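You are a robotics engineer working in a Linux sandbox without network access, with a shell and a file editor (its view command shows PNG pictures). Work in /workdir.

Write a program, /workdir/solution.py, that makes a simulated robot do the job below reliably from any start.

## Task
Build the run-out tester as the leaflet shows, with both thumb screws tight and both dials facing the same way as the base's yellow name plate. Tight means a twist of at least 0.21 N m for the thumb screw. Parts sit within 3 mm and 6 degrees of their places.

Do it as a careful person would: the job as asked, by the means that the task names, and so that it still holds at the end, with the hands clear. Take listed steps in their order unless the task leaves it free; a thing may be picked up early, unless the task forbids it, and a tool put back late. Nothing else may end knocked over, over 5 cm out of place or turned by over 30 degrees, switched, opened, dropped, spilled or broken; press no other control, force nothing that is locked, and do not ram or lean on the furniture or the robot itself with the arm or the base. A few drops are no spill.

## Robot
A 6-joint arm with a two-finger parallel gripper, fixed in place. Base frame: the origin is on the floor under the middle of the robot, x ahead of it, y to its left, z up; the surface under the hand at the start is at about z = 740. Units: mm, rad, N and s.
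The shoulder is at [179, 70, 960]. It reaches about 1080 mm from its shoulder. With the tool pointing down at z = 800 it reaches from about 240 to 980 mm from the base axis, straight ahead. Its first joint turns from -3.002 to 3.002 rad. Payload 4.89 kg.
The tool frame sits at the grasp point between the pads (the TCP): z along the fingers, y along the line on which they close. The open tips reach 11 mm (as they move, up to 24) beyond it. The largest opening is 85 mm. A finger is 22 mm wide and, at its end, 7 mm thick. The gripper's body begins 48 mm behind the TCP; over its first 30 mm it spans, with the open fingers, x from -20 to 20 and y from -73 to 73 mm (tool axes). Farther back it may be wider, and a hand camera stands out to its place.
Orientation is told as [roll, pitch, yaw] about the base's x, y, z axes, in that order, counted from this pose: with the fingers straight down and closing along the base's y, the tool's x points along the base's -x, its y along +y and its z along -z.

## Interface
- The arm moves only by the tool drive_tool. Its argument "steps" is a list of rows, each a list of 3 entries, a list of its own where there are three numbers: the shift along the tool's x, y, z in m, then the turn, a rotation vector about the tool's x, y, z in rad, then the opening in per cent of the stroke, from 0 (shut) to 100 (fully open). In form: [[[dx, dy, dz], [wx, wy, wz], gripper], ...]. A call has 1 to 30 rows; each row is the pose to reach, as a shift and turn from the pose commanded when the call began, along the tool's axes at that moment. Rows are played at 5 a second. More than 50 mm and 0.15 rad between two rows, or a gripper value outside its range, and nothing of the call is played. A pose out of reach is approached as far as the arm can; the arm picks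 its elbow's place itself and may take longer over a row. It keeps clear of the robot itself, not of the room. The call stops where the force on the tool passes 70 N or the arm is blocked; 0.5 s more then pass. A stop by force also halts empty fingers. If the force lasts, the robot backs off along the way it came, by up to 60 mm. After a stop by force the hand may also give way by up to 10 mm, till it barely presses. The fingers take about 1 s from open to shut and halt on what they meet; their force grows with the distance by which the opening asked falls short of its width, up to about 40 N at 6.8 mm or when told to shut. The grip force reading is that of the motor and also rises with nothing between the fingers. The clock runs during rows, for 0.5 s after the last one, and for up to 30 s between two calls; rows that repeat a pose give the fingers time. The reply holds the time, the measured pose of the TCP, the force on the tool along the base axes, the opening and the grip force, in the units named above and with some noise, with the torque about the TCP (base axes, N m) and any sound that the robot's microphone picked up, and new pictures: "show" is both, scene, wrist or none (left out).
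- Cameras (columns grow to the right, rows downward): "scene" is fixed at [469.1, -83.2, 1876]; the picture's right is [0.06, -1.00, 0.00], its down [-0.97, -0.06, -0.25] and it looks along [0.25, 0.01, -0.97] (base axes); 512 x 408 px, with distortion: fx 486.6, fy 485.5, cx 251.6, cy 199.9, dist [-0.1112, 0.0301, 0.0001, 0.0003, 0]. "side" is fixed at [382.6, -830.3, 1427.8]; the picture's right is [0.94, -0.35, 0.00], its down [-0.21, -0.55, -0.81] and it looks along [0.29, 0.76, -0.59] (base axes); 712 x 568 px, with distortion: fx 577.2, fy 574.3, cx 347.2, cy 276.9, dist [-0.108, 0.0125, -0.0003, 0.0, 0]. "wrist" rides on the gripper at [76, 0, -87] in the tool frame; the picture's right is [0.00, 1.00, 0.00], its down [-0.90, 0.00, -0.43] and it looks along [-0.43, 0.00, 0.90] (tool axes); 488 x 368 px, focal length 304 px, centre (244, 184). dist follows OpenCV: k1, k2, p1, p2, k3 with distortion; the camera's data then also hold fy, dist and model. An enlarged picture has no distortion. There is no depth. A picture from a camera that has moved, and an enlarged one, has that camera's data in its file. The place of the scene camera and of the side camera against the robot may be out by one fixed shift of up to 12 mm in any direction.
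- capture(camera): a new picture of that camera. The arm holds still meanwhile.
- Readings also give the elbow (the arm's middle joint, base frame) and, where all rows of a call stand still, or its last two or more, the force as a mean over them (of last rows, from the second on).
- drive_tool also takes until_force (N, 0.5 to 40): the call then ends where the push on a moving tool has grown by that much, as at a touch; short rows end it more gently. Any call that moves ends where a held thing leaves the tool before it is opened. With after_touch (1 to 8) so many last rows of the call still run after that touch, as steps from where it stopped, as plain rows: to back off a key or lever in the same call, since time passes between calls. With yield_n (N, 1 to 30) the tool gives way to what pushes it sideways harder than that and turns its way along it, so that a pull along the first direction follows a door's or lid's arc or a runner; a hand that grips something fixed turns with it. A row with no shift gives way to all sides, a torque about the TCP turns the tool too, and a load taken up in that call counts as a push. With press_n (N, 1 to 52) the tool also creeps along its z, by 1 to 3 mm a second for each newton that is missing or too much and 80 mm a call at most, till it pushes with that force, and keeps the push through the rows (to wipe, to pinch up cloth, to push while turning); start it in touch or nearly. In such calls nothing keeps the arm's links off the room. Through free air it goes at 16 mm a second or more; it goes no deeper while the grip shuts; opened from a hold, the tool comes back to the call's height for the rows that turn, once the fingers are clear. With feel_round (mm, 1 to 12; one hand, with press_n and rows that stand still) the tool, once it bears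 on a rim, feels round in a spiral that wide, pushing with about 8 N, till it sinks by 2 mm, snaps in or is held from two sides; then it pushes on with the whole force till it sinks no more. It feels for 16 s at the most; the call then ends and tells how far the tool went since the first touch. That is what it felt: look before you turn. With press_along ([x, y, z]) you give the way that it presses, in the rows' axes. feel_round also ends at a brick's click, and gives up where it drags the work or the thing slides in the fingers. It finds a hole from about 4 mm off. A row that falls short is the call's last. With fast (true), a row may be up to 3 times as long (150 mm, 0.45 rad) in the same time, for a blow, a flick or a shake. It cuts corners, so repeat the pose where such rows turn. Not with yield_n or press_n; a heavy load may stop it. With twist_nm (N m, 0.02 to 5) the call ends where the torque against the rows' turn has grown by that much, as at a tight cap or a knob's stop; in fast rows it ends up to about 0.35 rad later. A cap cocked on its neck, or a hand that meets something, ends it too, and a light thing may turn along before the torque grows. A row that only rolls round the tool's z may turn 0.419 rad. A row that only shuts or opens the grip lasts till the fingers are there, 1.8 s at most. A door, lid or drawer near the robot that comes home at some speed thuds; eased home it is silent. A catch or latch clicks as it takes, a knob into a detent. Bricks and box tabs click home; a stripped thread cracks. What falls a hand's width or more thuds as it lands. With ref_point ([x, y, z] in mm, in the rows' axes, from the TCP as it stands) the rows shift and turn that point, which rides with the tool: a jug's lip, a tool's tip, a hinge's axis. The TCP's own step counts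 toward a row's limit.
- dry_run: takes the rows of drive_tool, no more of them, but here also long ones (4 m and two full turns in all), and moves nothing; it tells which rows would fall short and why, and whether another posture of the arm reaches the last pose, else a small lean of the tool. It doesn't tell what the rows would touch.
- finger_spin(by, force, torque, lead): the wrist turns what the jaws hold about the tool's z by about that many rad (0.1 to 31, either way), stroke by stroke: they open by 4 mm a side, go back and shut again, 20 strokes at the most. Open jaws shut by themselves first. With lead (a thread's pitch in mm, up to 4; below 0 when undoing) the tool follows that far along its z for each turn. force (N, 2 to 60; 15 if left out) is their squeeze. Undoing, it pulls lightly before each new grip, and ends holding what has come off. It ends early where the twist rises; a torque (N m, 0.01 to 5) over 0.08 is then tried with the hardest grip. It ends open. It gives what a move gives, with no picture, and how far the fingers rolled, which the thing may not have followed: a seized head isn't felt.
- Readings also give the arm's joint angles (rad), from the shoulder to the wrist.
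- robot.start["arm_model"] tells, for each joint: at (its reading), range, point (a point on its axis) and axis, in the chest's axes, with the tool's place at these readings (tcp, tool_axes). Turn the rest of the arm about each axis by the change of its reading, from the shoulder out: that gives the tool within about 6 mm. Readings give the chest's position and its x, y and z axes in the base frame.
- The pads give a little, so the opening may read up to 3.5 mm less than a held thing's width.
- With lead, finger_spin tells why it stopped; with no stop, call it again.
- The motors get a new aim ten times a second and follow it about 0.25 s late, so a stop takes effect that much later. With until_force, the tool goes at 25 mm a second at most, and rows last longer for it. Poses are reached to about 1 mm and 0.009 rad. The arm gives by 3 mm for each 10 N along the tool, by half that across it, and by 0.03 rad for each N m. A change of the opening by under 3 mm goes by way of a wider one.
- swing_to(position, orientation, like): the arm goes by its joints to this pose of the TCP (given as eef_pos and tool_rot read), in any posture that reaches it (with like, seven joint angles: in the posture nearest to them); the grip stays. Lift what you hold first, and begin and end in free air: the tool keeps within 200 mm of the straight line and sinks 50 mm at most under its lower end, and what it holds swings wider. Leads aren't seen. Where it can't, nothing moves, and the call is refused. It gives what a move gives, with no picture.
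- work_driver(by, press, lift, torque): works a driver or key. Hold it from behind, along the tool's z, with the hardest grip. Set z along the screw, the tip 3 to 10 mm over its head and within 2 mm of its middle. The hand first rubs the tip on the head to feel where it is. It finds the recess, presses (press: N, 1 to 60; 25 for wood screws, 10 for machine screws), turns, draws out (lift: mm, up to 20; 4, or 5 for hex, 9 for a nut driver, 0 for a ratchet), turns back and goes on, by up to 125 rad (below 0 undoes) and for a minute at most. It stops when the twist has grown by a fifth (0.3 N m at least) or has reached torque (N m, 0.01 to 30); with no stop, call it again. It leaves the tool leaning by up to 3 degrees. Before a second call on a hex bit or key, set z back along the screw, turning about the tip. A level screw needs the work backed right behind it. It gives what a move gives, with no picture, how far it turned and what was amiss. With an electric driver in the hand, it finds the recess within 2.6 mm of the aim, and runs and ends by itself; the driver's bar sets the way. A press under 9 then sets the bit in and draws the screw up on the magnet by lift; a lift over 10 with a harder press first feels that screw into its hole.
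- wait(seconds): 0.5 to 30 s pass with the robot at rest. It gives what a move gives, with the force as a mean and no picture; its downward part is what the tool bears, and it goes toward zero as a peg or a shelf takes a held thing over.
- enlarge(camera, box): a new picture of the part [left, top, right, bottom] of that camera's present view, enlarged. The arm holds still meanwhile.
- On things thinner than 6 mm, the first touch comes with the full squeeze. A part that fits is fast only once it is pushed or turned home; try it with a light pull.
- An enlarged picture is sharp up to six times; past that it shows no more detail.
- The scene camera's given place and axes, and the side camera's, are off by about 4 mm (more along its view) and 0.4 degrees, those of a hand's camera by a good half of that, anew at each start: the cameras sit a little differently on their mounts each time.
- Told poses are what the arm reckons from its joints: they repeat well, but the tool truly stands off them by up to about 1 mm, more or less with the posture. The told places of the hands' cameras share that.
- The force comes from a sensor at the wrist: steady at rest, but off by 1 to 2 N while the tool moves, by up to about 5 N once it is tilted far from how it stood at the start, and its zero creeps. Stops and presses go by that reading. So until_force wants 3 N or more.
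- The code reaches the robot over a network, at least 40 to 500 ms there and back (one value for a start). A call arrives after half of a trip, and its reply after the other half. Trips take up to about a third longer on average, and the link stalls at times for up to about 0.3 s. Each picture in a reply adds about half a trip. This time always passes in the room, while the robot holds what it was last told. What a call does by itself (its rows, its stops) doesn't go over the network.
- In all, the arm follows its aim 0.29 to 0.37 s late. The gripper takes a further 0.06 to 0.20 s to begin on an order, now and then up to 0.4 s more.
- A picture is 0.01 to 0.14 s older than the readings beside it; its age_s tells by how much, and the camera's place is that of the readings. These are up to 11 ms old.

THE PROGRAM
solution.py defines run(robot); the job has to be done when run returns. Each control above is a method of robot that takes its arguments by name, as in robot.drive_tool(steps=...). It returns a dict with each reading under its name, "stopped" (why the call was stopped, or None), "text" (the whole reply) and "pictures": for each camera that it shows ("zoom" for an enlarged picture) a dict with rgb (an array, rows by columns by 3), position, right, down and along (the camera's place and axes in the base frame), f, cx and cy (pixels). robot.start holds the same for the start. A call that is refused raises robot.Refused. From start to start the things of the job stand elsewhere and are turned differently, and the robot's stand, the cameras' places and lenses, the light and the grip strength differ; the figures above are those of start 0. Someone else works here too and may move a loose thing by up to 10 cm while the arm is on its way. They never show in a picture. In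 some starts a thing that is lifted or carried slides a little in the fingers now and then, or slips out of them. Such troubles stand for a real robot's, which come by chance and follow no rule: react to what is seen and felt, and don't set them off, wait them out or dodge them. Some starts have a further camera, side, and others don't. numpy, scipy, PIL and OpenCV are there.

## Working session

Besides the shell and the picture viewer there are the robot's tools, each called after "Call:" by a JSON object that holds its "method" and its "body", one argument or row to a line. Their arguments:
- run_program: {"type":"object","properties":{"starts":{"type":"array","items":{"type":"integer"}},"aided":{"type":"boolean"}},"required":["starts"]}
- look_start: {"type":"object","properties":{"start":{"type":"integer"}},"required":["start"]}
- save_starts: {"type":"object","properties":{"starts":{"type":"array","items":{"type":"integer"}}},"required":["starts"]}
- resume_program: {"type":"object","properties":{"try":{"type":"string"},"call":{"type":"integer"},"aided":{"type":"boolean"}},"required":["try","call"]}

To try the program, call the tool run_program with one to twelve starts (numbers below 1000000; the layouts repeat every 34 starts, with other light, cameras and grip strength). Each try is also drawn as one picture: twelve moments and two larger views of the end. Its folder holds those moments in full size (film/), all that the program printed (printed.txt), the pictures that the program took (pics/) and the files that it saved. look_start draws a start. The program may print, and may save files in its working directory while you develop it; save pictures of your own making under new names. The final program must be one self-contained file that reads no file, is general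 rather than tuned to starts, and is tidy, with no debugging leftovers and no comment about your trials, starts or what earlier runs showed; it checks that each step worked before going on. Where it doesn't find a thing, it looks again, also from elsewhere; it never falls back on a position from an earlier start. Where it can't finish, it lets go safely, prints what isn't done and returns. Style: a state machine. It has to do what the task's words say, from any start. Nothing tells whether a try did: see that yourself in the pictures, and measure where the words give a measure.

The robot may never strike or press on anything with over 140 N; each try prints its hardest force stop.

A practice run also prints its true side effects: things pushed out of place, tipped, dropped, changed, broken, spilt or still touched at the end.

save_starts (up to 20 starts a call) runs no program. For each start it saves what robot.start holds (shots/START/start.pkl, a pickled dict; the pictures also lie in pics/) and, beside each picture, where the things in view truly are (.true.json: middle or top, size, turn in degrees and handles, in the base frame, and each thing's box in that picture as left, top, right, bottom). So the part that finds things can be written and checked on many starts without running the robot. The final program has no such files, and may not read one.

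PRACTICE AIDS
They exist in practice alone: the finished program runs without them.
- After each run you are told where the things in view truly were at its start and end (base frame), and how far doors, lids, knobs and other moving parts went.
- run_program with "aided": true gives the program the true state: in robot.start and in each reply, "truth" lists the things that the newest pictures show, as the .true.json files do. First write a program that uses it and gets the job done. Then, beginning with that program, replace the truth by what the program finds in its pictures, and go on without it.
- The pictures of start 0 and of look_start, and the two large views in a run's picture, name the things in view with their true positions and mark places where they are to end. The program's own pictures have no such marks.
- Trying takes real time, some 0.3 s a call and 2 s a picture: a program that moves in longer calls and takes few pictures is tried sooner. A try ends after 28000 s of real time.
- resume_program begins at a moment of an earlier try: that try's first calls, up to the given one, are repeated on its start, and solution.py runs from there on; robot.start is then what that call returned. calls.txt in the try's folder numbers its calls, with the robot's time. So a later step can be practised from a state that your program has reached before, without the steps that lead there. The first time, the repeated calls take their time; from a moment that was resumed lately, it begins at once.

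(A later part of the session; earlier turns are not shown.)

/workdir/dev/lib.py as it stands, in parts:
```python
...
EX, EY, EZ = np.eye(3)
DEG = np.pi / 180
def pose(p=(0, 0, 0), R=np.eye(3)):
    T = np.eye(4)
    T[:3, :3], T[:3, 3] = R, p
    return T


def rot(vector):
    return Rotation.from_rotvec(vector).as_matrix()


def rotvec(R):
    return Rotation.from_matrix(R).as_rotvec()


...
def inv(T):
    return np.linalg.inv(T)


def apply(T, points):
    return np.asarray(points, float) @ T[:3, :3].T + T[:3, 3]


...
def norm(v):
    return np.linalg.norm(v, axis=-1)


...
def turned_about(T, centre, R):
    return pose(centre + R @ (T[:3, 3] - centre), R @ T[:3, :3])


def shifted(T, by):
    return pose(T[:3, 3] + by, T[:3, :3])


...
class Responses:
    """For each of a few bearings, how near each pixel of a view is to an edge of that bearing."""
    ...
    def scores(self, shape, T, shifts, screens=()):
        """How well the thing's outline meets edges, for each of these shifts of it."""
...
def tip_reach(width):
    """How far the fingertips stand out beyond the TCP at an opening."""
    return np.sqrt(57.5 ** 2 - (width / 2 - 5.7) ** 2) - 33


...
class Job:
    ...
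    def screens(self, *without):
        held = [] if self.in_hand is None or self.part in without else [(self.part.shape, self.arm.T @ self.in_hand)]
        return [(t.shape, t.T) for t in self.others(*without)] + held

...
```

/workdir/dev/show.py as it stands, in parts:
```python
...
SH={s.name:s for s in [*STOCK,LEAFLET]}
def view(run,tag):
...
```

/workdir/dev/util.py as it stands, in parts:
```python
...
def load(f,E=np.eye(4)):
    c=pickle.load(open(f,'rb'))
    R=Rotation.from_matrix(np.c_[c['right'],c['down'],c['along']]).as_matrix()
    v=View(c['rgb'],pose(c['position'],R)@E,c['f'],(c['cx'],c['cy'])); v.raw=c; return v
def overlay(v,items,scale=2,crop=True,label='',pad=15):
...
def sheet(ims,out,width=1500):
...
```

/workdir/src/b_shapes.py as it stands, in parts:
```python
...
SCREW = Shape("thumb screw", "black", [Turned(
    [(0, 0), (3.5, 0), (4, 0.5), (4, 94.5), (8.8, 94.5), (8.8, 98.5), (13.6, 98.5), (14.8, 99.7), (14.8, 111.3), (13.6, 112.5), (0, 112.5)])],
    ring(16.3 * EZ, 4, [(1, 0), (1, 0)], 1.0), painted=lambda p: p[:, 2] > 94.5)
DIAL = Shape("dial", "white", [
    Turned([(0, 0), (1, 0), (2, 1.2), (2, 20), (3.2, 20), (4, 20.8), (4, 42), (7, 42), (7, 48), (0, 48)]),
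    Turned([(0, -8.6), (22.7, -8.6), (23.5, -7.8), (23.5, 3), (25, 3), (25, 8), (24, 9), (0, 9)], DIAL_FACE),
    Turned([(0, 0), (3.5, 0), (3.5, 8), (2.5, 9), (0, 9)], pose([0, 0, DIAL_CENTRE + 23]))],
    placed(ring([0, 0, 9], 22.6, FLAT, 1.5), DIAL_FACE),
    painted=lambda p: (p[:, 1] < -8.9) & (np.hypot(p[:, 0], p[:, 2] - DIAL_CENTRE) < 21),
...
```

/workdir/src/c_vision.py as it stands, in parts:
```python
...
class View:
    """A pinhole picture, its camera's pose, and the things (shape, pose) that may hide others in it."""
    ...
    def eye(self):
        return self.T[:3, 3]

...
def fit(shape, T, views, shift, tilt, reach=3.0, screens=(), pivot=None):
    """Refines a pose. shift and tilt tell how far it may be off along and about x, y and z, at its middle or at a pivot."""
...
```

```bash
cd /workdir; awk '/== look 17:bush/{c++} c==1||c==4' runs/015_start6/log.txt | grep -v "fit nb\|stock" | cut -c1-230 | head -64; awk '/== look 16:bush/{c++} c==1' runs/015_start9/log.txt | grep -v "fit nb\|stock" | cut -c1-230
```

```text
== look 17:bush bush  call 467 real 2447
   #468 drive 22  t1465 [646.1, -658.2, 856.1] F [-0.1, 0.4, -0.1] w 85.00  
   photo p114 #469 f 933
   find bush 0.75 [ 672.25 -643.75  750.  ] z [-0. -0.  1.] next [('0.54', '-1.0')]
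   fit look bush score 0.57 n 118 moved [ 0.27  0.22 -0.  ] rot [-0. -0. -0.] at [ 672.25 -643.75  750.  ]
   fit look bush score 0.57 n 118 moved [ 0.  0. -0.] rot [ 0. -0. -0.] at [ 672.25 -643.75  750.  ]
== plan 17:bush bush  call 469 real 2451
   move cost 3.81 w 20.00 open 36.00 take 0.00 tilt 0 G [ 0.    0.   -1.    0.    0.   37.84] 
== pick 17:bush bush  call 469 real 2454
   #470 drive 22  t1474 [673.5, -643.4, 832.5] F [-0.8, 1.0, 0.6] w 36.40  
   photo p115 #471 f 1427
   fit pick bush score 0.73 n 155 moved [ 0.37 -0.4   0.02] rot [-0. -0. -0.] at [ 672.62 -644.15  750.02]
   #472 drive 1  t1475 [672.8, -644.5, 812.7] F [-0.3, -0.2, 0.2] w 36.40  
   #473 drive 10 {'until_force': 6} t1478 [672.9, -644.5, 777.4] F [-0.8, 0.2, 0.0] w 36.40  
   #474 drive 1  t1479 [672.8, -644.5, 777.2] F [-0.6, 0.9, -0.3] w 19.60  
   #475 drive 10  t1482 [672.9, -644.3, 833.0] F [-0.3, 1.1, -0.9] w 19.60  
== carry 17:bush bush  call 475 real 2465
   #476 drive 23  t1485 [683.0, -472.4, 946.4] F [-0.3, 1.3, 1.2] w 0.00 stopped in row 8: the held thing left the tool; the commanded pose is now the measured one 
!! setback it slipped out
== survey 17:bush None  call 476 real 2468
   #477 drive 18  t1489 [200.5, -382.4, 1088.0] F [-0.5, 0.6, -0.1] w 85.00  
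   map p116
== search 17:bush None  call 494 real 2506
== choose 17:bush None  call 494 real 2506
== look 17:bush bush  call 527 real 2586
   #528 drive 24  t1602 [530.4, 291.0, 856.8] F [-0.6, 1.1, 0.1] w 84.70  
   photo p124 #529 f 939
   find bush 0.77 [520.39 320.7  750.  ] z [ 0. -0.  1.] next [('0.54', '-1.0')]
   fit look bush score 0.58 n 118 moved [ 0.02  0.44 -0.  ] rot [-0.  0. -0.] at [520.39 320.7  750.  ]
   fit look bush score 0.58 n 118 moved [-0. -0. -0.] rot [0. 0. 0.] at [520.39 320.7  750.  ]
== plan 17:bush bush  call 529 real 2591
   move cost 3.81 w 20.00 open 36.00 take 0.00 tilt 0 G [ 0.    0.   -1.    0.    0.   37.84] 
== pick 17:bush bush  call 529 real 2592
   #530 drive 21  t1609 [520.1, 320.4, 832.7] F [0.4, 1.0, 0.4] w 36.40  
   photo p125 #531 f 1427
   fit pick bush score 0.64 n 155 moved [ 0.43 -0.21  0.02] rot [ 0.  0. -0.] at [520.82 320.49 750.02]
   #532 drive 1  t1610 [521.1, 320.4, 812.6] F [0.1, 0.7, 0.3] w 36.40  
   #533 drive 10 {'until_force': 6} t1613 [521.1, 320.4, 777.7] F [0.2, 0.6, 0.1] w 36.40  
   #534 drive 1  t1615 [521.1, 320.4, 777.8] F [-0.2, 1.0, 0.6] w 19.20  
   #535 drive 10  t1618 [520.7, 320.4, 832.9] F [-0.3, 0.8, -0.2] w 13.60  
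!! setback it has turned in the fingers
== set_aside 17:bush bush  call 535 real 2603
== carry 17:bush bush  call 535 real 2603
   #536 drive 5  t1619 [520.6, 320.4, 832.7] F [-0.6, 0.2, 0.0] w 0.00 stopped in row 1: the held thing left the tool; the commanded pose is now the measured one 
!! setback it slipped out
== survey 17:bush None  call 536 real 2604
   #537 drive 27  t1625 [200.6, -379.9, 1090.2] F [0.3, 1.1, -0.4] w 84.70  
   map p126
== search 17:bush None  call 554 real 2635
== choose 17:bush None  call 554 real 2635
== look 16:bush bush  call 401 real 2415
   #402 drive 18  t1311 [791.2, -310.9, 854.0] F [-1.0, 1.1, 0.2] w 85.10  
   photo p106 #403 f 939
   find bush 0.80 [ 803.28 -281.99  750.  ] z [-0.  0.  1.] next [('0.59', '-1.0')]
   fit look bush score 0.67 n 118 moved [-0.   -0.17  0.  ] rot [ 0. -0. -0.] at [ 803.28 -281.99  750.  ]
   fit look bush score 0.66 n 118 moved [0. 0. 0.] rot [-0. -0. -0.] at [ 803.29 -281.99  750.  ]
== plan 16:bush bush  call 403 real 2420
   move cost 3.79 w 20.00 open 36.00 take 0.01 tilt 0 G [ 0.    0.   -1.    0.    0.   37.84] 
== pick 16:bush bush  call 403 real 2423
   #404 drive 22  t1320 [803.6, -282.2, 833.2] F [0.9, 0.3, 0.2] w 36.50  
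   photo p107 #405 f 1470
   fit pick bush score 0.65 n 156 moved [ 0.1  -0.01  0.02] rot [0. 0. 0.] at [ 803.39 -282.    750.02]
   #406 drive 1  t1322 [803.8, -282.1, 813.3] F [0.5, 0.0, -0.3] w 36.50  
   #407 drive 10 {'until_force': 6} t1324 [803.6, -282.2, 778.2] F [0.4, 0.9, 0.2] w 36.50  
   #408 drive 1  t1326 [803.6, -282.2, 778.3] F [0.9, 0.7, 0.5] w 0.00  
   #409 drive 1  t1328 [803.6, -282.2, 778.3] F [0.9, 0.8, 0.5] w 35.80  
   #410 drive 10  t1330 [803.7, -281.7, 833.4] F [1.3, 0.3, 0.2] w 35.80  
!! setback the grip failed
```

```bash
cd /workdir/dev; python3 show.py 015_start10 120 122 122p 123p 124p 125p && echo ok;  awk '/== look 19:dial/{c++} c>=1&&c<=3' ../runs/015_start10/log.txt | grep -v "fit nb" | cut -c1-200 | head -90
```

```text
ok
== look 19:dial dial  call 464 real 2457
   #465 drive 20  t1434 [711.6, -519.1, 875.8] F [0.3, 0.2, 0.6] w 85.00  
   photo p119 #466 f 526
   find dial 0.69 [ 736.94 -502.83  748.8 ] z [0.73 0.69 0.  ] next []
   fit look dial score 0.57 n 434 moved [ 0.42 -0.21  0.  ] rot [ 0.   -0.    0.73] at [ 736.94 -502.82  748.8 ]
   fit look dial score 0.58 n 434 moved [-0.  0.  0.] rot [ 0.   -0.   -0.01] at [ 736.94 -502.83  748.8 ]
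== plan 19:dial dial  call 466 real 2464
   move cost 5.46 w 50 open 66 take 0.70 tilt 37 G [  0.     0.79  -0.61   0.   -17.81  81.36] 
== pick 19:dial dial  call 466 real 2465
   #467 drive 23  t1444 [730.2, -491.2, 854.4] F [-0.3, -0.3, 0.4] w 66.50  
   #468 drive 15  t1448 [758.4, -481.3, 822.3] F [0.1, 0.4, 0.4] w 66.50  
   photo p120 #469 f 542
   fit pick dial score 0.71 n 430 moved [-1.2  -0.64  0.11] rot [ 0.   -0.    0.26] at [ 735.74 -503.47  748.91]
   #470 drive 1  t1450 [758.1, -482.9, 801.6] F [-0.1, 0.5, 0.4] w 66.50  
   #471 drive 10 {'until_force': 6} t1452 [758.1, -482.7, 766.4] F [0.1, 0.3, 0.6] w 66.50  
   #472 drive 1  t1454 [758.2, -482.7, 766.7] F [-0.2, 0.2, 0.7] w 49.70  
   #473 drive 10  t1457 [758.0, -482.9, 821.6] F [0.3, 0.6, -0.7] w 49.70  
== carry 19:dial dial  call 473 real 2478
   #474 drive 24  t1464 [743.3, -20.6, 972.9] F [0.2, 1.5, -1.4] w 50.00  
   photo p121 #475 f 304
   fit carry tester base score 0.00 n 0 moved [0. 0. 0.] rot [ 0.  0. -0.] at [760.2   17.86 753.48]
== aim 19:dial dial  call 475 real 2484
   #476 drive 6 {'until_force': 8} t1466 [744.0, -20.9, 943.9] F [0.4, 0.6, -1.0] w 50.00  
   photo p122 #477 f 304
   fit measure_in_hand dial score 0.51 n 373 moved [ 1.06 -0.22 -0.79] rot [-0.25 -6.99 -0.92] at [14.62 -0.22 31.66]
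   fit aim bush score 0.58 n 135 moved [ 1.74 -0.37  0.  ] rot [ 0.  0. -0.] at [763.18 -20.64 837.17]
== insert 19:dial dial  call 477 real 2488
   #478 drive 4 {'until_force': 8} t1468 [750.8, -20.5, 936.4] F [0.4, 0.7, -0.8] w 49.70  
   #479 drive 28 {'until_force': 8} t1471 [750.6, -20.6, 921.8] F [0.0, 1.0, 0.4] w 49.70 stopped in row 11: TOUCH 
   #480 drive 7 {'press_n': 15} t1474 [751.2, -20.8, 921.7] F [0.8, 1.7, 14.1] w 49.70  
   #481 drive 3  t1475 [751.5, -20.9, 921.8] F [1.5, 1.2, 3.8] w 49.70  
   #482 drive 7 {'press_n': 15, 'feel_round': 4} t1481 [750.2, -23.0, 901.5] F [0.7, 0.6, 0.4] w 49.70 stopped in row 7: it sank and bears again, or is held from two sides; the commanded pose is now t
   #483 drive 1  t1482 [750.1, -23.0, 901.6] F [0.5, 0.5, 0.6] w 49.70  
   #484 drive 7 {'press_n': 15, 'feel_round': 4} t1486 [748.2, -23.4, 891.3] F [0.7, 0.8, 1.1] w 49.70 stopped in row 7: it sank and bears again, or is held from two sides; the commanded pose is now t
   #485 drive 1  t1487 [748.1, -23.4, 891.3] F [0.9, 0.6, 1.0] w 49.70  
   #486 drive 1  t1488 [748.1, -23.4, 891.2] F [0.7, 0.5, 0.4] w 60.90  
   #487 drive 10  t1491 [747.9, -23.3, 946.4] F [0.4, 0.6, -0.3] w 60.90  
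== check 19:dial dial  call 487 real 2588
   #488 drive 23  t1497 [762.1, 8.8, 993.3] F [0.2, 0.3, 0.6] w 85.00  
   photo p123 #489 f 933
   #490 drive 12  t1500 [756.4, -79.1, 982.5] F [-0.1, -0.8, 0.4] w 85.00  
   photo p124 #491 f 825
   fit check dial score 0.12 n 688 moved [1.75 0.57 3.62] rot [-0.03 -0.04 -0.35] at [764.73 -20.08 859.96]
   fit check dial score 0.12 n 695 moved [1.01 0.23 1.99] rot [0.01 0.09 2.62] at [763.99 -20.42 862.34]
   fit check dial score 0.13 n 719 moved [-0.52 -0.42  3.88] rot [-0.06  0.    9.05] at [762.46 -21.07 868.23]
   fit check dial score 0.15 n 718 moved [-1.06 -0.31  2.46] rot [0.   0.19 7.58] at [761.93 -20.95 871.81]
!! setback it does not sit right
== look 19:dial dial  call 491 real 2596
   #492 drive 12  t1505 [764.0, 9.8, 986.6] F [0.5, -0.3, 0.9] w 85.00  
   photo p125 #493 f 707
   fit look dial score 0.15 n 292 moved [ 0.34 -0.07  0.  ] rot [ 0.   -0.   -0.31] at [765.08 -20.15 859.96]
!! setback it is not where it was
== survey 19:dial None  call 493 real 2599
   #494 drive 23  t1511 [282.6, -391.4, 1090.3] F [0.1, -0.3, 1.1] w 85.00  
   #495 drive 7  t1513 [200.9, -380.2, 1091.7] F [0.3, -0.6, 1.0] w 85.00  
   map p126
   stock rack 0.56 [ 889 -301  766]; dial 0.67 [938  73 749]; rack 0.56 [857 300 754]; cradle 0.66 [850  16 749] 
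== search 19:dial None  call 514 real 2632
== choose 19:dial None  call 514 real 2632
== look 19:dial dial  call 514 real 2632
   #515 drive 23  t1542 [822.0, -195.9, 978.5] F [0.0, -0.4, 0.7] w 85.00  
   #516 drive 11  t1545 [927.4, 98.2, 874.8] F [0.0, 0.5, 0.7] w 85.00  
   photo p127 #517 f 624
   find dial 0.73 [936.76  71.46 748.8 ] z [-0.47 -0.88  0.  ] next []
   fit look dial score 0.62 n 434 moved [-1.02 -1.08  0.  ] rot [-0.   0.  -0.2] at [936.76  71.46 748.8 ]
   fit look dial score 0.62 n 434 moved [0. 0. 0.] rot [-0.    0.   -0.01] at [936.76  71.46 748.8 ]
== plan 19:dial dial  call 517 real 2647
   move cost 6.57 w 50 open 60 take 1.58 tilt 37 G [  0.     0.79  -0.61   0.   -17.81  81.36] 
== pick 19:dial dial  call 517 real 2648
   #518 drive 23  t1553 [922.6, 69.0, 842.8] F [-0.3, -0.9, 0.6] w 60.50  
   #519 drive 21  t1558 [923.1, 42.9, 821.1] F [-0.6, -0.9, 0.5] w 60.50  
   photo p128 #520 f 541
   fit pick dial score 0.61 n 429 moved [0.31 1.17 0.06] rot [-0.    0.   -0.25] at [937.08  72.63 748.86]
   #521 drive 1  t1560 [923.5, 45.4, 801.5] F [0.0, -1.6, 0.1] w 60.50  
   #522 drive 10 {'until_force': 6} t1562 [923.5, 45.3, 766.4] F [-0.1, -1.0, 0.2] w 60.50  
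   #523 drive 1  t1564 [923.5, 45.2, 766.7] F [0.0, -0.7, 3.2] w 49.70  
   #524 drive 10  t1567 [923.1, 45.7, 821.0] F [-0.3, -1.2, -1.7] w 49.70  
== carry 19:dial dial  call 524 real 2663
   #525 drive 23  t1573 [748.7, -17.1, 1007.7] F [0.4, 0.3, -1.7] w 49.70  
   #526 drive 5  t1575 [745.6, -21.4, 973.9] F [0.3, 1.0, -1.4] w 49.70  
   photo p129 #527 f 304
   fit carry tester base score 0.00 n 0 moved [0. 0. 0.] rot [ 0.  0. -0.] at [760.2   17.86 753.48]
== aim 19:dial dial  call 527 real 2670
   #528 drive 6 {'until_force': 8} t1578 [745.9, -21.6, 945.0] F [0.6, 0.5, -0.9] w 49.70  
   photo p130 #529 f 304
   fit measure_in_hand dial score 0.63 n 374 moved [ 0.22 -0.12  0.12] rot [ 0.02 -1.11 -0.22] at [13.74 -0.12 32.6 ]
   fit aim bush score 0.60 n 135 moved [ 0.33 -0.25  0.  ] rot [ 0. -0. -0.] at [763.52 -20.89 837.17]
== insert 19:dial dial  call 529 real 2674
   #530 drive 4 {'until_force': 8} t1580 [746.2, -21.6, 935.1] F [0.5, 0.7, -0.7] w 49.70  
   #531 drive 28 {'until_force': 8} t1586 [746.2, -21.3, 887.9] F [0.4, 0.2, 0.1] w 50.00 stopped in row 28: TOUCH 
```

View /tmp/a.png

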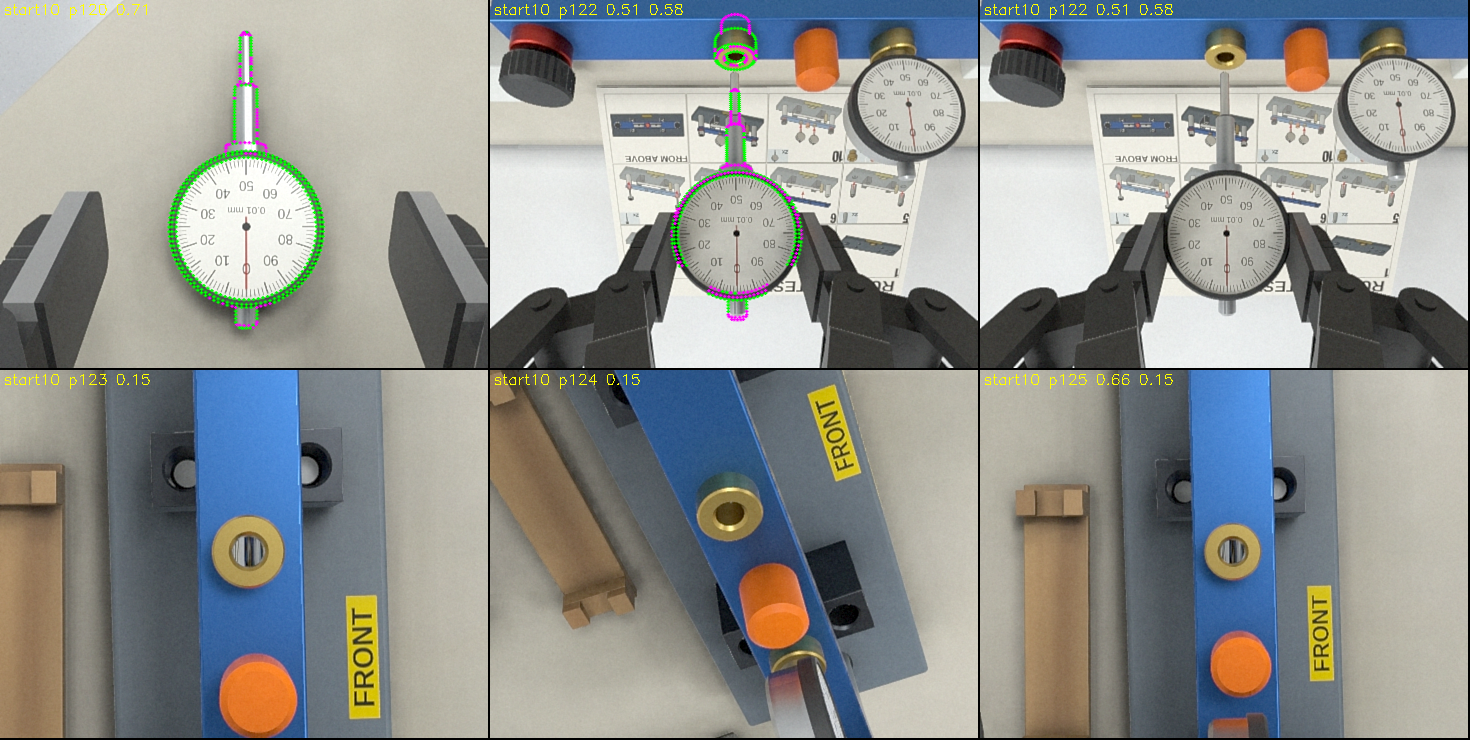

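```bash
cd /workdir/dev; cat > t16.py <<'E'
# global in-hand search
from show import *
def held_fit(shape,held,own,width):
    grip=(tip_reach(width)-7)*EZ
    tilt=(0.06,)*3 if shape is DIAL else (0.02,0.06,0.02)
    near=fit(shape,held,own,(0.35,0.2,0.6),tilt,2.0,pivot=grip)
    resp=Responses(own[0],max(1.2,0.4*own[0].f/130))
    shifts=np.array([(x,0,z) for x,z in product(np.arange(-9,9.1,0.75),np.arange(-6,10.1,0.75))])
    rough=[]
    for a,b in product(np.arange(-24,24.1,1.5),(-4,0,4) if shape is DIAL else (0,)):
        T=turned_about(held,grip,rot(a*DEG*EY)@rot(b*DEG*held[:3,1]))
        s=resp.scores(shape,T,shifts); rough.append((s.max(),shifted(T,shifts[s.argmax()])))
    rough.sort(key=lambda r:-r[0])
    fits=[fit(shape,T,own,(1.5,0.2,2),tilt,1.5,pivot=grip) for _,T in rough[:10]]
    return near,fits,grip
ims=[]
for s in map(int,sys.argv[2:]):
    run=f'015_start{s}'
    for n,T,sc,vs,w in pickle.load(open(f'/workdir/runs/{run}/fits.pkl','rb')):
        if w=='measure_in_hand' and (sys.argv[1] in n or sys.argv[1]=='all'):
            v=view(run,vs[0][0]); held=v.d['in_hand']; shape=SH[n]
            if abs(held[:3,:3].T@held[:3,:3]-np.eye(3)).max()>1e-3: continue
            if shape is SCREW: held=held@pose([0,0,1.75]); T=T@pose([0,0,1.75])
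            own=[View(v.rgb,inv(v.d['tool'])@v.T,v.f,v.centre,[(v.screens[0][0],np.eye(4))])]
            t=time.time(); near,fits,grip=held_fit(shape,held,own,v.d['width']); t=time.time()-t
            best=max(fits,key=lambda f:f.score)
            d=lambda f:'%.2f grip %s rot %s'%(f.score,np.round(apply(f.T@inv(held),grip)-grip,1),np.round(rotvec(f.T[:3,:3]@held[:3,:3].T)/DEG,1))
            foot=norm(best.T[:3,3]-near.T[:3,3])
            if foot>0.9 or near.score<0.45: print(s,vs[0][0],n,'%.1fs'%t,d(near),'|',d(best),'foot %.1f'%foot, 'BETTER' if best.score>near.score+0.04 else '')
            if best.score>near.score+0.04 or best.score<0.4: ims.append(overlay(own[0],[(shape,best.T)],1,False,f'{s} {vs[0][0]} {best.score:.2f}'))
sheet(ims,'/tmp/a.png',1480)
E
python3 t16.py all 2 4 6 9 10 18 1
```

```text
2 p011 dowel 0.6s 0.72 grip [ 0.2 -0.1  1. ] rot [ 0.4 -0.1 -0. ] | 0.69 grip [ 3.1 -0.3 -2.9] rot [-0.3 -1.9 -0.1] foot 4.3 
2 p016 dowel 0.5s 0.72 grip [ 0.  -0.1  0.5] rot [0.1 0.2 0. ] | 0.68 grip [ 3.5 -0.3 -4.2] rot [-0.1 -1.8 -0.1] foot 5.3 
2 p021 dowel 0.5s 0.73 grip [-0.1 -0.1  0.4] rot [-0.1  0.  -0. ] | 0.68 grip [ 2.9 -0.3 -3.7] rot [-0.4 -2.1 -0.1] foot 4.5 
2 p026 dowel 0.6s 0.73 grip [-0.  -0.1  0.4] rot [-0.  -0.1 -0. ] | 0.68 grip [ 2.9 -0.3 -3.4] rot [-0.4 -1.8 -0.1] foot 4.4 
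2 p031 vee block 0.5s 0.58 grip [0.2 0.  3.5] rot [-0.4 -0.5 -0. ] | 0.74 grip [-0.6 -0.2  4.8] rot [-0.1 -0.3  0.1] foot 1.5 BETTER
2 p042 end stop 0.4s 0.70 grip [ 0.1 -0.   0.1] rot [ 0.1  0.5 -0.1] | 0.64 grip [-1.2 -0.2  3.7] rot [0.1 3.6 0.3] foot 1.2 
2 p051 bridge 0.4s 0.63 grip [ 0.4 -0.1  2.3] rot [-0.1  0.4  0.2] | 0.65 grip [-0.6 -0.2  3.8] rot [ 0.3 -0.2  0.2] foot 1.9 
2 p056 test bar 0.5s 0.80 grip [-0.  -0.1  0.3] rot [ 0.1 -0.7  0.2] | 0.80 grip [-9.1 -0.2 -0.3] rot [ 0.1 -0.6  0.2] foot 9.1 
2 p061 pillar 0.6s 0.64 grip [-0.1 -0.2  0.4] rot [-0.1  0.  -0. ] | 0.64 grip [-0.6 -0.2  1.3] rot [-0.1  0.3  0.1] foot 0.9 
2 p066 pillar 0.6s 0.71 grip [-0.1 -0.2  0.3] rot [ 0.1  0.4 -0. ] | 0.71 grip [-0.7 -0.2  1.3] rot [0.1 0.7 0.1] foot 1.0 
2 p071 bridge 0.4s 0.60 grip [-0.1 -0.2 -0. ] rot [-0.3 -0.2  0.2] | 0.57 grip [-1.5 -0.2  1.9] rot [ 0.4 -1.2  0.2] foot 2.4 
2 p092 thumb screw 0.6s 0.58 grip [ 0.6 -0.2  0.5] rot [-0.   0.7 -0.1] | 0.54 grip [ 0.5 -0.2  0.6] rot [-0.1  2.9 -0.2] foot 4.1 
2 p102 orange pin 0.5s 0.62 grip [-0.3 -0.2  1.2] rot [-0.3 -0.6 -0. ] | 0.70 grip [-1.9 -0.2  3.4] rot [-0.5  0.1  0.1] foot 2.4 BETTER
2 p111 bush 0.5s 0.74 grip [ 0.2 -0.2 -0.3] rot [0.2 0.3 0. ] | 0.74 grip [ 1.1 -0.2 -1.6] rot [ 0.   0.4 -0. ] foot 1.6 
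2 p116 bush 0.5s 0.69 grip [ 0.1 -0.1 -0.3] rot [ 0.2  0.5 -0. ] | 0.69 grip [ 1.3 -0.1 -1.9] rot [-0.1  0.9 -0. ] foot 2.1 
2 p121 dial 1.2s 0.66 grip [ 0.  -0.1  0.1] rot [ 0.2 -0.   0.5] | 0.51 grip [-1.2 -0.1  4.6] rot [ 0.3 -6.1  0.6] foot 11.2 
4 p014 dowel 0.4s 0.68 grip [-0.2 -0.   0.1] rot [-0.2 -0.1 -0. ] | 0.72 grip [-2.  -0.   2.6] rot [-0.   0.8  0. ] foot 2.9 BETTER
4 p019 dowel 0.4s 0.70 grip [-0.3 -0.  -0.1] rot [-0.4 -0.1 -0. ] | 0.72 grip [-1.7 -0.   1.7] rot [-0.3  0.7  0. ] foot 2.1 
4 p024 dowel 0.4s 0.70 grip [-0.1 -0.   0.3] rot [ 0.   0.1 -0. ] | 0.72 grip [-1.7 -0.   2.5] rot [0.1 1.2 0. ] foot 2.5 
4 p029 dowel 0.4s 0.71 grip [-0.1 -0.   0.3] rot [ 0.2 -0.2 -0. ] | 0.75 grip [-1.9 -0.   2.9] rot [0.3 1.  0. ] foot 2.8 
4 p039 vee block 0.5s 0.69 grip [-0.2 -0.   0.2] rot [-0.5 -0.1 -0.2] | 0.68 grip [-1.3 -0.2  1.3] rot [ 0.2 -0.6 -0.3] foot 1.7 
4 p044 end stop 0.4s 0.70 grip [ 0.1  0.1 -0.5] rot [-0.1  0.   0. ] | 0.67 grip [-1.1 -0.2  1. ] rot [-0.4  0.5  0.1] foot 1.7 
4 p050 test bar 0.5s 0.69 grip [-0.  -0.3  0.5] rot [ 0.  -1.9 -0.4] | 0.72 grip [ 6.3 -0.4  5.3] rot [ 0.4  0.4 -0.2] foot 10.1 
4 p055 pillar 0.6s 0.67 grip [-0.1 -0.2  0.2] rot [-0.1  0.6 -0. ] | 0.67 grip [-0.6 -0.2  1.1] rot [-0.1  1.   0.2] foot 1.0 
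4 p065 bridge 0.5s 0.58 grip [ 0.2 -0.1  0.1] rot [-0.2  0.  -0.1] | 0.53 grip [-2.3 -0.2  3.7] rot [ 0.5 -2.4 -0.2] foot 4.7 
4 p070 collar 0.5s 0.77 grip [ 0.  -0.1  0.3] rot [-0.1 -0.5 -0. ] | 0.77 grip [-0.5 -0.2  1. ] rot [ 0.  -1.1  0. ] foot 0.9 
4 p080 thumb screw 0.5s 0.63 grip [-0.9 -0.1 -0.8] rot [-0.2 -0.7  0.2] | 0.59 grip [-2.9 -0.2  2.3] rot [-0.1 -4.1  0.3] foot 9.8 
4 p097 orange pin 0.4s 0.61 grip [-0.4 -0.1  1.2] rot [ 0.3 -0.5 -0. ] | 0.70 grip [-2.  -0.2  3.5] rot [0.3 0.2 0. ] foot 2.6 BETTER
4 p107 bush 0.4s 0.72 grip [ 0.3 -0.1 -0.3] rot [-0.1  0.1 -0. ] | 0.74 grip [ 1.5 -0.  -2.1] rot [-0.2  0.1 -0. ] foot 2.3 
4 p112 dial 1.1s 0.65 grip [ 0.1 -0.1  0.1] rot [0.3 0.2 0.4] | 0.49 grip [-1.9 -0.1  5.8] rot [ 0.5 -3.9  0.5] foot 10.3 
4 p118 dial 1.1s 0.66 grip [ 0.1 -0.  -0. ] rot [-0.2  0.1  0.9] | 0.53 grip [-1.7 -0.   3.3] rot [-0.1  0.9  1. ] foot 3.0 
6 p014 dowel 0.4s 0.68 grip [ 0.6 -0.2  0.9] rot [-0.  -0.3 -0. ] | 0.68 grip [-0.9  0.   3.1] rot [0.5 0.5 0. ] foot 2.4 
6 p019 dowel 0.4s 0.66 grip [ 0.1 -0.2  0.1] rot [ 0.   0.2 -0. ] | 0.65 grip [-2.4  0.   3.6] rot [0.4 1.7 0. ] foot 4.0 
6 p024 dowel 0.4s 0.66 grip [-0.  -0.   0.2] rot [ 0.4 -0.3 -0. ] | 0.63 grip [-3.1  0.   4.6] rot [0.6 1.5 0. ] foot 5.0 
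6 p028 dowel 0.5s 0.59 grip [0.1 0.2 0.1] rot [ 0.5 -0.4 -0.6] | 0.62 grip [-6.6 -0.2  7.5] rot [-0.2 10.5  0.6] foot 11.6 
6 p032 dowel 0.5s 0.64 grip [ 0.1 -0.1 -0.2] rot [ 0.7 -0.2 -0. ] | 0.57 grip [-3.4  0.   5.1] rot [ 0.7  1.5 -0. ] foot 6.0 
6 p037 vee block 0.7s 0.67 grip [-0.2 -0.2  0.5] rot [-0.1  0.1 -0. ] | 0.65 grip [-0.9 -0.3  1.3] rot [ 0.1 -0.4  0. ] foot 1.1 
6 p047 end stop 0.4s 0.61 grip [0.1 0.  0.2] rot [-0.2 -0.2 -0. ] | 0.57 grip [-2.1 -0.2  3.4] rot [-0.5  0.9  0.1] foot 3.5 
6 p053 test bar 0.5s 0.68 grip [-0.1 -0.2  0.6] rot [ 0.1 -0.6  0.1] | 0.68 grip [ 2.1 -0.2  1. ] rot [ 0.3 -1.2  0. ] foot 1.9 
6 p058 pillar 0.6s 0.16 grip [-0.2  0.1  0.3] rot [ 0.3  6.4 -0. ] | 0.53 grip [ 0.4 -0.1 12.5] rot [-0.8 -1.  -0.1] foot 14.0 BETTER
6 p063 pillar 0.5s 0.50 grip [-0.5 -0.2  0.4] rot [-0.1  1.3  0.1] | 0.44 grip [-3.4 -0.1  3.1] rot [-0.6  0.6  0.6] foot 4.7 
6 p068 bridge 0.4s 0.56 grip [ 0.1 -0.2  0.2] rot [-0.2 -0.2  0.1] | 0.49 grip [-1.8 -0.1  3.2] rot [ 0.2 -2.2  0.6] foot 3.8 
6 p073 collar 0.4s 0.70 grip [ 0.  -0.2  0.4] rot [-0.5 -0.2 -0. ] | 0.68 grip [-1.  -0.2  1.9] rot [ 0.2 -1.1  0.1] foot 1.9 
6 p078 collar 0.4s 0.73 grip [ 0.2 -0.2  0.4] rot [ 0.3 -0.4 -0. ] | 0.72 grip [-0.4 -0.2  1.3] rot [ 0.5 -1.1  0.1] foot 1.2 
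6 p083 thumb screw 0.5s 0.62 grip [ 0.6 -0.3  1.7] rot [ 0.   1.6 -0.1] | 0.57 grip [-1.  -0.2  2.9] rot [ 0.1  6.7 -0. ] foot 11.1 
6 p096 thumb screw 0.5s 0.46 grip [ 1.1 -0.2 -0.1] rot [-0.  -0.9  0. ] | 0.45 grip [ 3.2 -0.6  6.5] rot [ 0.7 16.   0.6] foot 30.5 
6 p101 thumb screw 0.5s 0.56 grip [-0.  -0.1  0.4] rot [ 0.8 -0.3 -0.6] | 0.54 grip [-1.8 -0.2  3.4] rot [ 0.8 -4.1 -0.5] foot 10.3 
6 p107 orange pin 0.4s 0.57 grip [ 0.  -0.1  0.9] rot [ 0.8 -0.7  0. ] | 0.63 grip [-2.  -0.2  3.9] rot [0.6 0.2 0.1] foot 3.3 BETTER
6 p119 bush 0.4s 0.63 grip [ 0.3 -0.1 -0.2] rot [ 0.1  0.2 -0.7] | 0.59 grip [-0.6 -0.1  0.7] rot [ 0.2 -0.9 -0.7] foot 1.6 
6 p123 bush 0.5s 0.52 grip [ 0.2 -0.1  0.2] rot [ 0.2  0.1 -0.2] | 0.55 grip [-3.9 -0.2  6.5] rot [0.2 7.6 0.2] foot 5.6 
6 p139 dial 1.2s 0.68 grip [ 0.3 -0.2  0.4] rot [ 0.2 -0.4 -0.1] | 0.56 grip [-1.7 -0.2  4.2] rot [0.6 0.7 0.5] foot 3.3 
6 p145 dial 1.1s 0.65 grip [ 0.2 -0.2  0.1] rot [ 0.2 -0.1  0.4] | 0.54 grip [-1.3 -0.1  3.3] rot [0.5 0.7 0.6] foot 2.8 
9 p014 dowel 0.4s 0.67 grip [ 0.1 -0.1 -0.4] rot [-0.1  0.2  0. ] | 0.65 grip [-3.2  0.3  4.1] rot [ 0.3  2.5 -0.1] foot 5.1 
9 p025 dowel 0.4s 0.69 grip [ 0.1 -0.  -0.2] rot [ 0.3  0.2 -0. ] | 0.65 grip [-2.5  0.2  3.5] rot [ 0.6  1.7 -0.1] foot 4.1 
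9 p030 dowel 0.4s 0.70 grip [ 0.  -0.1 -0.2] rot [-0.5  0.1 -0. ] | 0.69 grip [-3.   0.2  3.9] rot [ 0.  2. -0.] foot 4.6 
9 p046 end stop 0.4s 0.68 grip [-0.1  0.3 -0.2] rot [0.2 0.2 0. ] | 0.62 grip [-4.9 -0.   5.4] rot [-0.1  4.4  0. ] foot 5.6 
9 p052 test bar 0.5s 0.72 grip [-0.   0.1  0.4] rot [ 0.  -0.5 -0.1] | 0.70 grip [2.9 0.  3.5] rot [-0.   1.4 -0.1] foot 6.7 
9 p057 pillar 0.6s 0.60 grip [-0.1  0.1  0.4] rot [ 0.1  0.7 -0. ] | 0.60 grip [-0.8  0.1  1.5] rot [ 0.   1.1 -0. ] foot 1.1 
9 p062 pillar 0.6s 0.66 grip [-0.3  0.1  0.1] rot [-0.   0.5 -0. ] | 0.65 grip [-1.   0.1  1.2] rot [-0.1  0.9 -0. ] foot 1.1 
9 p068 bridge 0.4s 0.60 grip [0.2 0.1 0.2] rot [ 0.1 -0.3  0.1] | 0.52 grip [-1.   0.1  2.1] rot [-0.1 -1.3 -0.1] foot 2.3 
9 p073 collar 0.4s 0.74 grip [-0.2  0.1 -0.2] rot [ 0.3 -0.4  0. ] | 0.74 grip [-0.9  0.1  0.8] rot [ 0.1 -1.3 -0. ] foot 1.4 
9 p078 collar 0.4s 0.77 grip [-0.2  0.1 -0.3] rot [ 0.3 -0.2  0. ] | 0.76 grip [-0.8  0.1  0.6] rot [ 0.1 -0.9 -0. ] foot 1.1 
9 p093 thumb screw 0.6s 0.52 grip [0.5 0.  0.8] rot [0.  0.8 0.4] | 0.50 grip [0.2 0.  1.3] rot [0.  1.1 0.4] foot 1.1 
9 p098 thumb screw 0.5s 0.60 grip [-1.1  0.  -1.4] rot [-0.7 -0.4  0.6] | 0.62 grip [-3.   0.   1.7] rot [-0.7 -3.9  0.5] foot 10.1 
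9 p104 orange pin 0.4s 0.57 grip [-0.5  0.1  0.9] rot [-0.  -0.6  0. ] | 0.64 grip [-2.7  0.   4. ] rot [-0.1  0.5 -0. ] foot 3.4 BETTER
9 p124 dial 1.1s 0.71 grip [-0.2  0.  -0.9] rot [-2.  3.  1.] | 0.51 grip [-3.3  0.1  4.4] rot [-1.8  5.3  1.5] foot 4.0 
9 p160 dial 1.0s 0.28 grip [0.  0.  0.6] rot [ 0.8  2.7 -0.2] | 0.39 grip [-4.7  0.   7.7] rot [ -0.7 -11.   -0.6] foot 8.4 BETTER
10 p013 dowel 0.4s 0.68 grip [ 0.1 -0.2  0.1] rot [ 0.5 -0.1 -0. ] | 0.61 grip [-3.2 -0.2  5.3] rot [0.3 1.7 0. ] foot 5.7 
10 p018 dowel 0.4s 0.60 grip [ 0.1 -0.   0.1] rot [-0.2  0.1  0. ] | 0.59 grip [-6.7  0.   8.1] rot [-0.1 -7.7  0. ] foot 13.8 
10 p024 dowel 0.4s 0.68 grip [-0. -0.  0.] rot [ 0.2  0.1 -0.1] | 0.64 grip [-1.4 -0.   2.3] rot [ 0.2  1.  -0. ] foot 2.3 
10 p029 dowel 0.4s 0.62 grip [ 0.4 -0.2  0.8] rot [ 0.3 -0.3  0. ] | 0.59 grip [-3.1 -0.3  5.5] rot [0.2 2.8 0. ] foot 5.2 
10 p034 vee block 0.4s 0.70 grip [-0.3 -0.   0.2] rot [-0.2 -0.2  0. ] | 0.68 grip [-0.9 -0.1  0.9] rot [ 0.1 -0.6  0.1] foot 1.1 
10 p039 vee block 0.5s 0.67 grip [-0.3  0.   0.4] rot [-0.4 -0.1  0.1] | 0.65 grip [-1.6 -0.1  1.7] rot [ 0.3 -0.9  0. ] foot 2.1 
10 p045 end stop 0.4s 0.64 grip [-0.1 -0.1  0.4] rot [-0.4  0.2  0. ] | 0.61 grip [-1.8 -0.   2.9] rot [-0.3  0.9  0. ] foot 2.7 
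10 p050 test bar 0.5s 0.68 grip [-0.  -0.1  0.9] rot [ 0.  -2.3 -0.1] | 0.71 grip [ 3.  -0.1  5.8] rot [ 0.1 -1.7 -0.2] foot 6.5 
10 p061 pillar 0.6s 0.63 grip [ 0.4 -0.1  2.2] rot [-0.   0.1 -0. ] | 0.66 grip [-0.5 -0.1  3.9] rot [0.  0.5 0. ] foot 1.8 
10 p066 bridge 0.4s 0.59 grip [ 0.5 -0.1  0.3] rot [-0.  -0.2 -0.1] | 0.52 grip [-1.6 -0.1  3.4] rot [ 0.1 -2.3 -0.1] foot 4.0 
10 p076 collar 0.4s 0.77 grip [-0.4 -0.  -0.4] rot [ 0.3 -0.6 -0.2] | 0.77 grip [-1.1 -0.   0.7] rot [ 0.3 -1.1 -0.1] foot 1.4 
10 p082 thumb screw 0.5s 0.63 grip [-0.5 -0.1 -0.9] rot [-1.1 -0.7  0.8] | 0.61 grip [-1.6 -0.1  0.3] rot [-1.  -1.2  0.8] foot 2.5 
10 p087 thumb screw 0.5s 0.50 grip [ 0.5  0.  -0.6] rot [ 0.   1.9 -0.1] | 0.42 grip [-7.1 -0.1 13.6] rot [-0.1 -0.5  0.2] foot 12.9 
10 p092 thumb screw 0.5s 0.65 grip [-0.9 -0.  -1.2] rot [-0.2 -0.4  0.1] | 0.60 grip [-2.5 -0.   1.6] rot [-0.1  1.   0.1] foot 1.3 
10 p098 orange pin 0.4s 0.58 grip [-0.4 -0.1  1.3] rot [-0.6 -0.7 -0. ] | 0.67 grip [-2.1 -0.1  3.8] rot [-0.5  0.2  0.1] foot 2.7 BETTER
10 p112 dial 1.2s 0.60 grip [ 0.2 -0.1  0.1] rot [0.1 0.1 0.1] | 0.50 grip [-1.7 -0.8  3.1] rot [ 2.8 -1.1  0.9] foot 4.8 
10 p116 dial 1.2s 0.59 grip [-0.8 -0.  -0.4] rot [ 3.4 -3.9 -2.4] | 0.51 grip [-7.6  0.1  5.3] rot [ 3.4  5.  -2.8] foot 3.4 
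10 p122 dial 1.1s 0.44 grip [ 0.2  0.  -0.5] rot [ 0.9  7.6 -0.2] | 0.46 grip [ 0.4 -0.1  3.2] rot [ 0.4  4.2 -0.5] foot 7.5 
10 p130 dial 1.1s 0.63 grip [ 0.4 -0.   0. ] rot [ 0.4 -0.5  0.1] | 0.49 grip [-1.7 -0.1  5. ] rot [0.3 0.8 0.1] foot 3.9 
18 p017 dowel 0.4s 0.67 grip [0.1 0.2 0.3] rot [-0.2 -0.1 -0. ] | 0.64 grip [-1.6  0.2  2.8] rot [-0.2  0.8 -0. ] foot 2.8 
18 p022 dowel 0.4s 0.62 grip [ 0.5 -0.1  0.1] rot [-0.1 -0.1  0. ] | 0.62 grip [-1.1  0.2  2.4] rot [0.2 0.8 0. ] foot 2.6 
18 p027 dowel 0.4s 0.64 grip [ 0.5 -0.1  0.1] rot [0.3 0.1 0. ] | 0.59 grip [-6.9 -0.1  8.3] rot [  0.1 -10.5   0.1] foot 14.3 
18 p032 dowel 0.4s 0.69 grip [ 0.2 -0.1 -0.3] rot [-0.1 -0.1 -0. ] | 0.73 grip [ 1.  -0.1 -1.3] rot [-0.1 -0.7  0. ] foot 1.1 
18 p038 vee block 0.5s 0.61 grip [-0.6 -0.1  0.6] rot [-0.3 -0.   0.2] | 0.60 grip [-1.6 -0.2  1.6] rot [-0.2 -0.6  0.2] foot 1.6 
18 p047 end stop 0.4s 0.63 grip [-0.4 -0.1  0.6] rot [-0.1  0.   0.3] | 0.65 grip [-3.1  0.   2.9] rot [-0.2  6.   0.2] foot 3.8 
18 p051 end stop 0.4s 0.60 grip [ 0.3 -0.1 -0.2] rot [-0.1 -0.3  0.1] | 0.57 grip [-8.7 -0.2 -2.4] rot [-0.2 18.2  0.4] foot 11.4 
18 p056 test bar 0.5s 0.73 grip [ 0.  -0.2  0.1] rot [ 0.1 -0.7  0.2] | 0.71 grip [ 2.6 -0.2  2.3] rot [0.2 0.2 0.2] foot 4.5 
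18 p061 pillar 0.6s 0.61 grip [-0.1 -0.1  0.5] rot [-0.   0.5  0. ] | 0.62 grip [-1.  -0.1  1.8] rot [-0.   1.   0.1] foot 1.4 
18 p066 pillar 0.5s 0.56 grip [-0.7 -0.1  0.5] rot [-0.1  1.2  0.1] | 0.58 grip [-2.  -0.1  2.5] rot [-0.   2.5  0.1] foot 1.5 
18 p072 bridge 0.4s 0.50 grip [ 0.2 -0.2  0.9] rot [ 0.  -0.8 -0.1] | 0.55 grip [-2.  -0.1  4.2] rot [ 0.4 -3.6  0.4] foot 4.3 BETTER
18 p077 collar 0.4s 0.76 grip [ 0.  -0.1  0.4] rot [ 0.3 -0.6  0. ] | 0.75 grip [-0.9 -0.1  1.8] rot [ 0.4 -1.6  0. ] foot 1.8 
18 p082 collar 0.4s 0.75 grip [-0.  -0.1  0.4] rot [ 0.  -0.3  0. ] | 0.76 grip [-0.8 -0.1  1.5] rot [ 0.2 -1.2  0. ] foot 1.4 
18 p088 thumb screw 0.5s 0.64 grip [ 0.  -0.1  0.7] rot [ 0.  -0.7 -0. ] | 0.63 grip [-0.7 -0.1  1.8] rot [ 0.1 -0.7  0. ] foot 1.3 
18 p095 thumb screw 0.5s 0.64 grip [-0.9 -0.1 -1. ] rot [ 0.4 -0.5 -0.3] | 0.62 grip [-2.3 -0.1  0.8] rot [ 0.4 -1.  -0.2] foot 3.1 
18 p101 orange pin 0.4s 0.62 grip [-0.3  0.   0.5] rot [ 0.4 -0.9 -0.1] | 0.66 grip [-2.3 -0.1  3.4] rot [0.2 0.1 0. ] foot 2.9 
18 p116 dial 1.2s 0.63 grip [ 0.4 -0.1  0.2] rot [ 0.5 -0.5  0.6] | 0.53 grip [-1.  -0.1  3.2] rot [0.4 0.3 0.5] foot 2.4 
18 p133 dial 1.4s 0.52 grip [-0.1 -0.1  0.1] rot [-0.1 -0.1  2.1] | 0.37 grip [-4.8 -0.1  6.2] rot [-0.2 -5.8  2.7] foot 14.1 
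18 p138 dial 1.3s 0.68 grip [ 0.  -0.1 -0.1] rot [-0.1 -0.8  0.3] | 0.56 grip [-2.6 -0.1  4.5] rot [-0.1  1.3  0.5] foot 3.5 
1 p014 dowel 0.4s 0.63 grip [ 0.3 -0.1 -0.2] rot [-0.1 -0.1  0. ] | 0.65 grip [-2.1 -0.5  3.1] rot [0.1 0.7 0.1] foot 3.9 
1 p019 dowel 0.4s 0.64 grip [ 0.4 -0.1  0.1] rot [-0.   0.4 -0. ] | 0.57 grip [-6.2 -0.1  8.6] rot [0.1 6.4 0.1] foot 9.2 
1 p024 dowel 0.5s 0.69 grip [ 0.5 -0.2  0.3] rot [-0.3  0.1  0. ] | 0.61 grip [-6.3 -0.1  8.4] rot [ 0.4 -6.4  0.1] foot 12.4 
1 p029 dowel 0.5s 0.71 grip [-0.1 -0.2  0. ] rot [ 0.2  0.  -0.1] | 0.63 grip [-4.9 -0.3  6. ] rot [ 0.9 -5.2 -0. ] foot 9.8 
1 p034 vee block 0.6s 0.68 grip [-0.4 -0.1  0.3] rot [-0.5 -0.   0.1] | 0.63 grip [-1.7 -0.3  1.6] rot [ 0.2 -0.9  0.1] foot 2.1 
1 p039 vee block 0.5s 0.76 grip [-0.3 -0.2  0.8] rot [0.  0.  0.2] | 0.76 grip [-1.2 -0.2  1.7] rot [ 0.2 -0.3  0.2] foot 1.3 
1 p044 end stop 0.4s 0.64 grip [-0.3 -0.2  0.2] rot [ 0.  -0.2 -0. ] | 0.62 grip [-2.2 -0.2  3. ] rot [-0.   0.7  0.1] foot 3.0 
1 p049 test bar 0.5s 0.65 grip [-0.  -0.3  0.6] rot [ 0.1 -1.   0.2] | 0.66 grip [ 7.8 -0.1 10. ] rot [ 0.   1.2 -0.2] foot 10.0 
1 p054 pillar 0.6s 0.71 grip [ 0.1 -0.2 -0. ] rot [-0.2  0.4 -0. ] | 0.70 grip [-0.5 -0.2  1.2] rot [-0.2  0.7  0.1] foot 1.2 
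1 p059 pillar 0.6s 0.69 grip [-0.2 -0.2  0.4] rot [-0.   0.4  0. ] | 0.68 grip [-0.9 -0.2  1.5] rot [-0.   0.8  0.1] foot 1.2 
1 p075 collar 0.5s 0.15 grip [-0.1  0.  -0.1] rot [-0.   3.6  0. ] | 0.36 grip [-1.7 -0.1  2.7] rot [ 0.  28.5  0.3] foot 2.4 BETTER
1 p083 bridge 0.4s 0.58 grip [ 0.3 -0.2  0.3] rot [-0.  -0.1  0.1] | 0.50 grip [-2.  -0.1  3.9] rot [ 0.3 -2.4  0.3] foot 4.4 
1 p091 collar 0.4s 0.82 grip [ 0.2 -0.2  0.2] rot [0.2 0.9 0.3] | 0.81 grip [-0.4 -0.2  0.9] rot [0.3 1.2 0.4] foot 1.0 
```

```bash
cd /workdir/dev; cat > t17.py <<'E'
from show import *
ims=[]
for s,tag in ((10,'p122'),(10,'p130'),(10,'p116'),(9,'p124')):
    run=f'015_start{s}'; v=view(run,tag); held=v.d['in_hand']
    own=[View(v.rgb,inv(v.d['tool'])@v.T,v.f,v.centre,[(v.screens[0][0],np.eye(4))])]
    ims.append(overlay(own[0],[(DIAL,held)],2,True,f'{s} {tag} nominal',25))
    grip=(tip_reach(50)-7)*EZ
    print(s,tag,[ (a,round(fit(DIAL,turned_about(held,grip,rot(a*DEG*EY)),own,(0.35,0.2,0.6),(0.06,0.02,0.06),1.0,pivot=grip).score,2)) for a in range(-8,9,2)])
sheet(ims,'/tmp/a.png',1600)
E
python3 t17.py | sed 's/np.float64//g'
```

```text
10 p122 [(-8, (0.4)), (-6, (0.41)), (-4, (0.41)), (-2, (0.4)), (0, (0.39)), (2, (0.4)), (4, (0.43)), (6, (0.44)), (8, (0.44))]
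10 p130 [(-8, (0.6)), (-6, (0.61)), (-4, (0.62)), (-2, (0.64)), (0, (0.63)), (2, (0.61)), (4, (0.62)), (6, (0.58)), (8, (0.54))]
10 p116 [(-8, (0.48)), (-6, (0.49)), (-4, (0.49)), (-2, (0.5)), (0, (0.5)), (2, (0.57)), (4, (0.38)), (6, (0.37)), (8, (0.37))]
9 p124 [(-8, (0.47)), (-6, (0.48)), (-4, (0.61)), (-2, (0.61)), (0, (0.69)), (2, (0.71)), (4, (0.71)), (6, (0.71)), (8, (0.68))]
```

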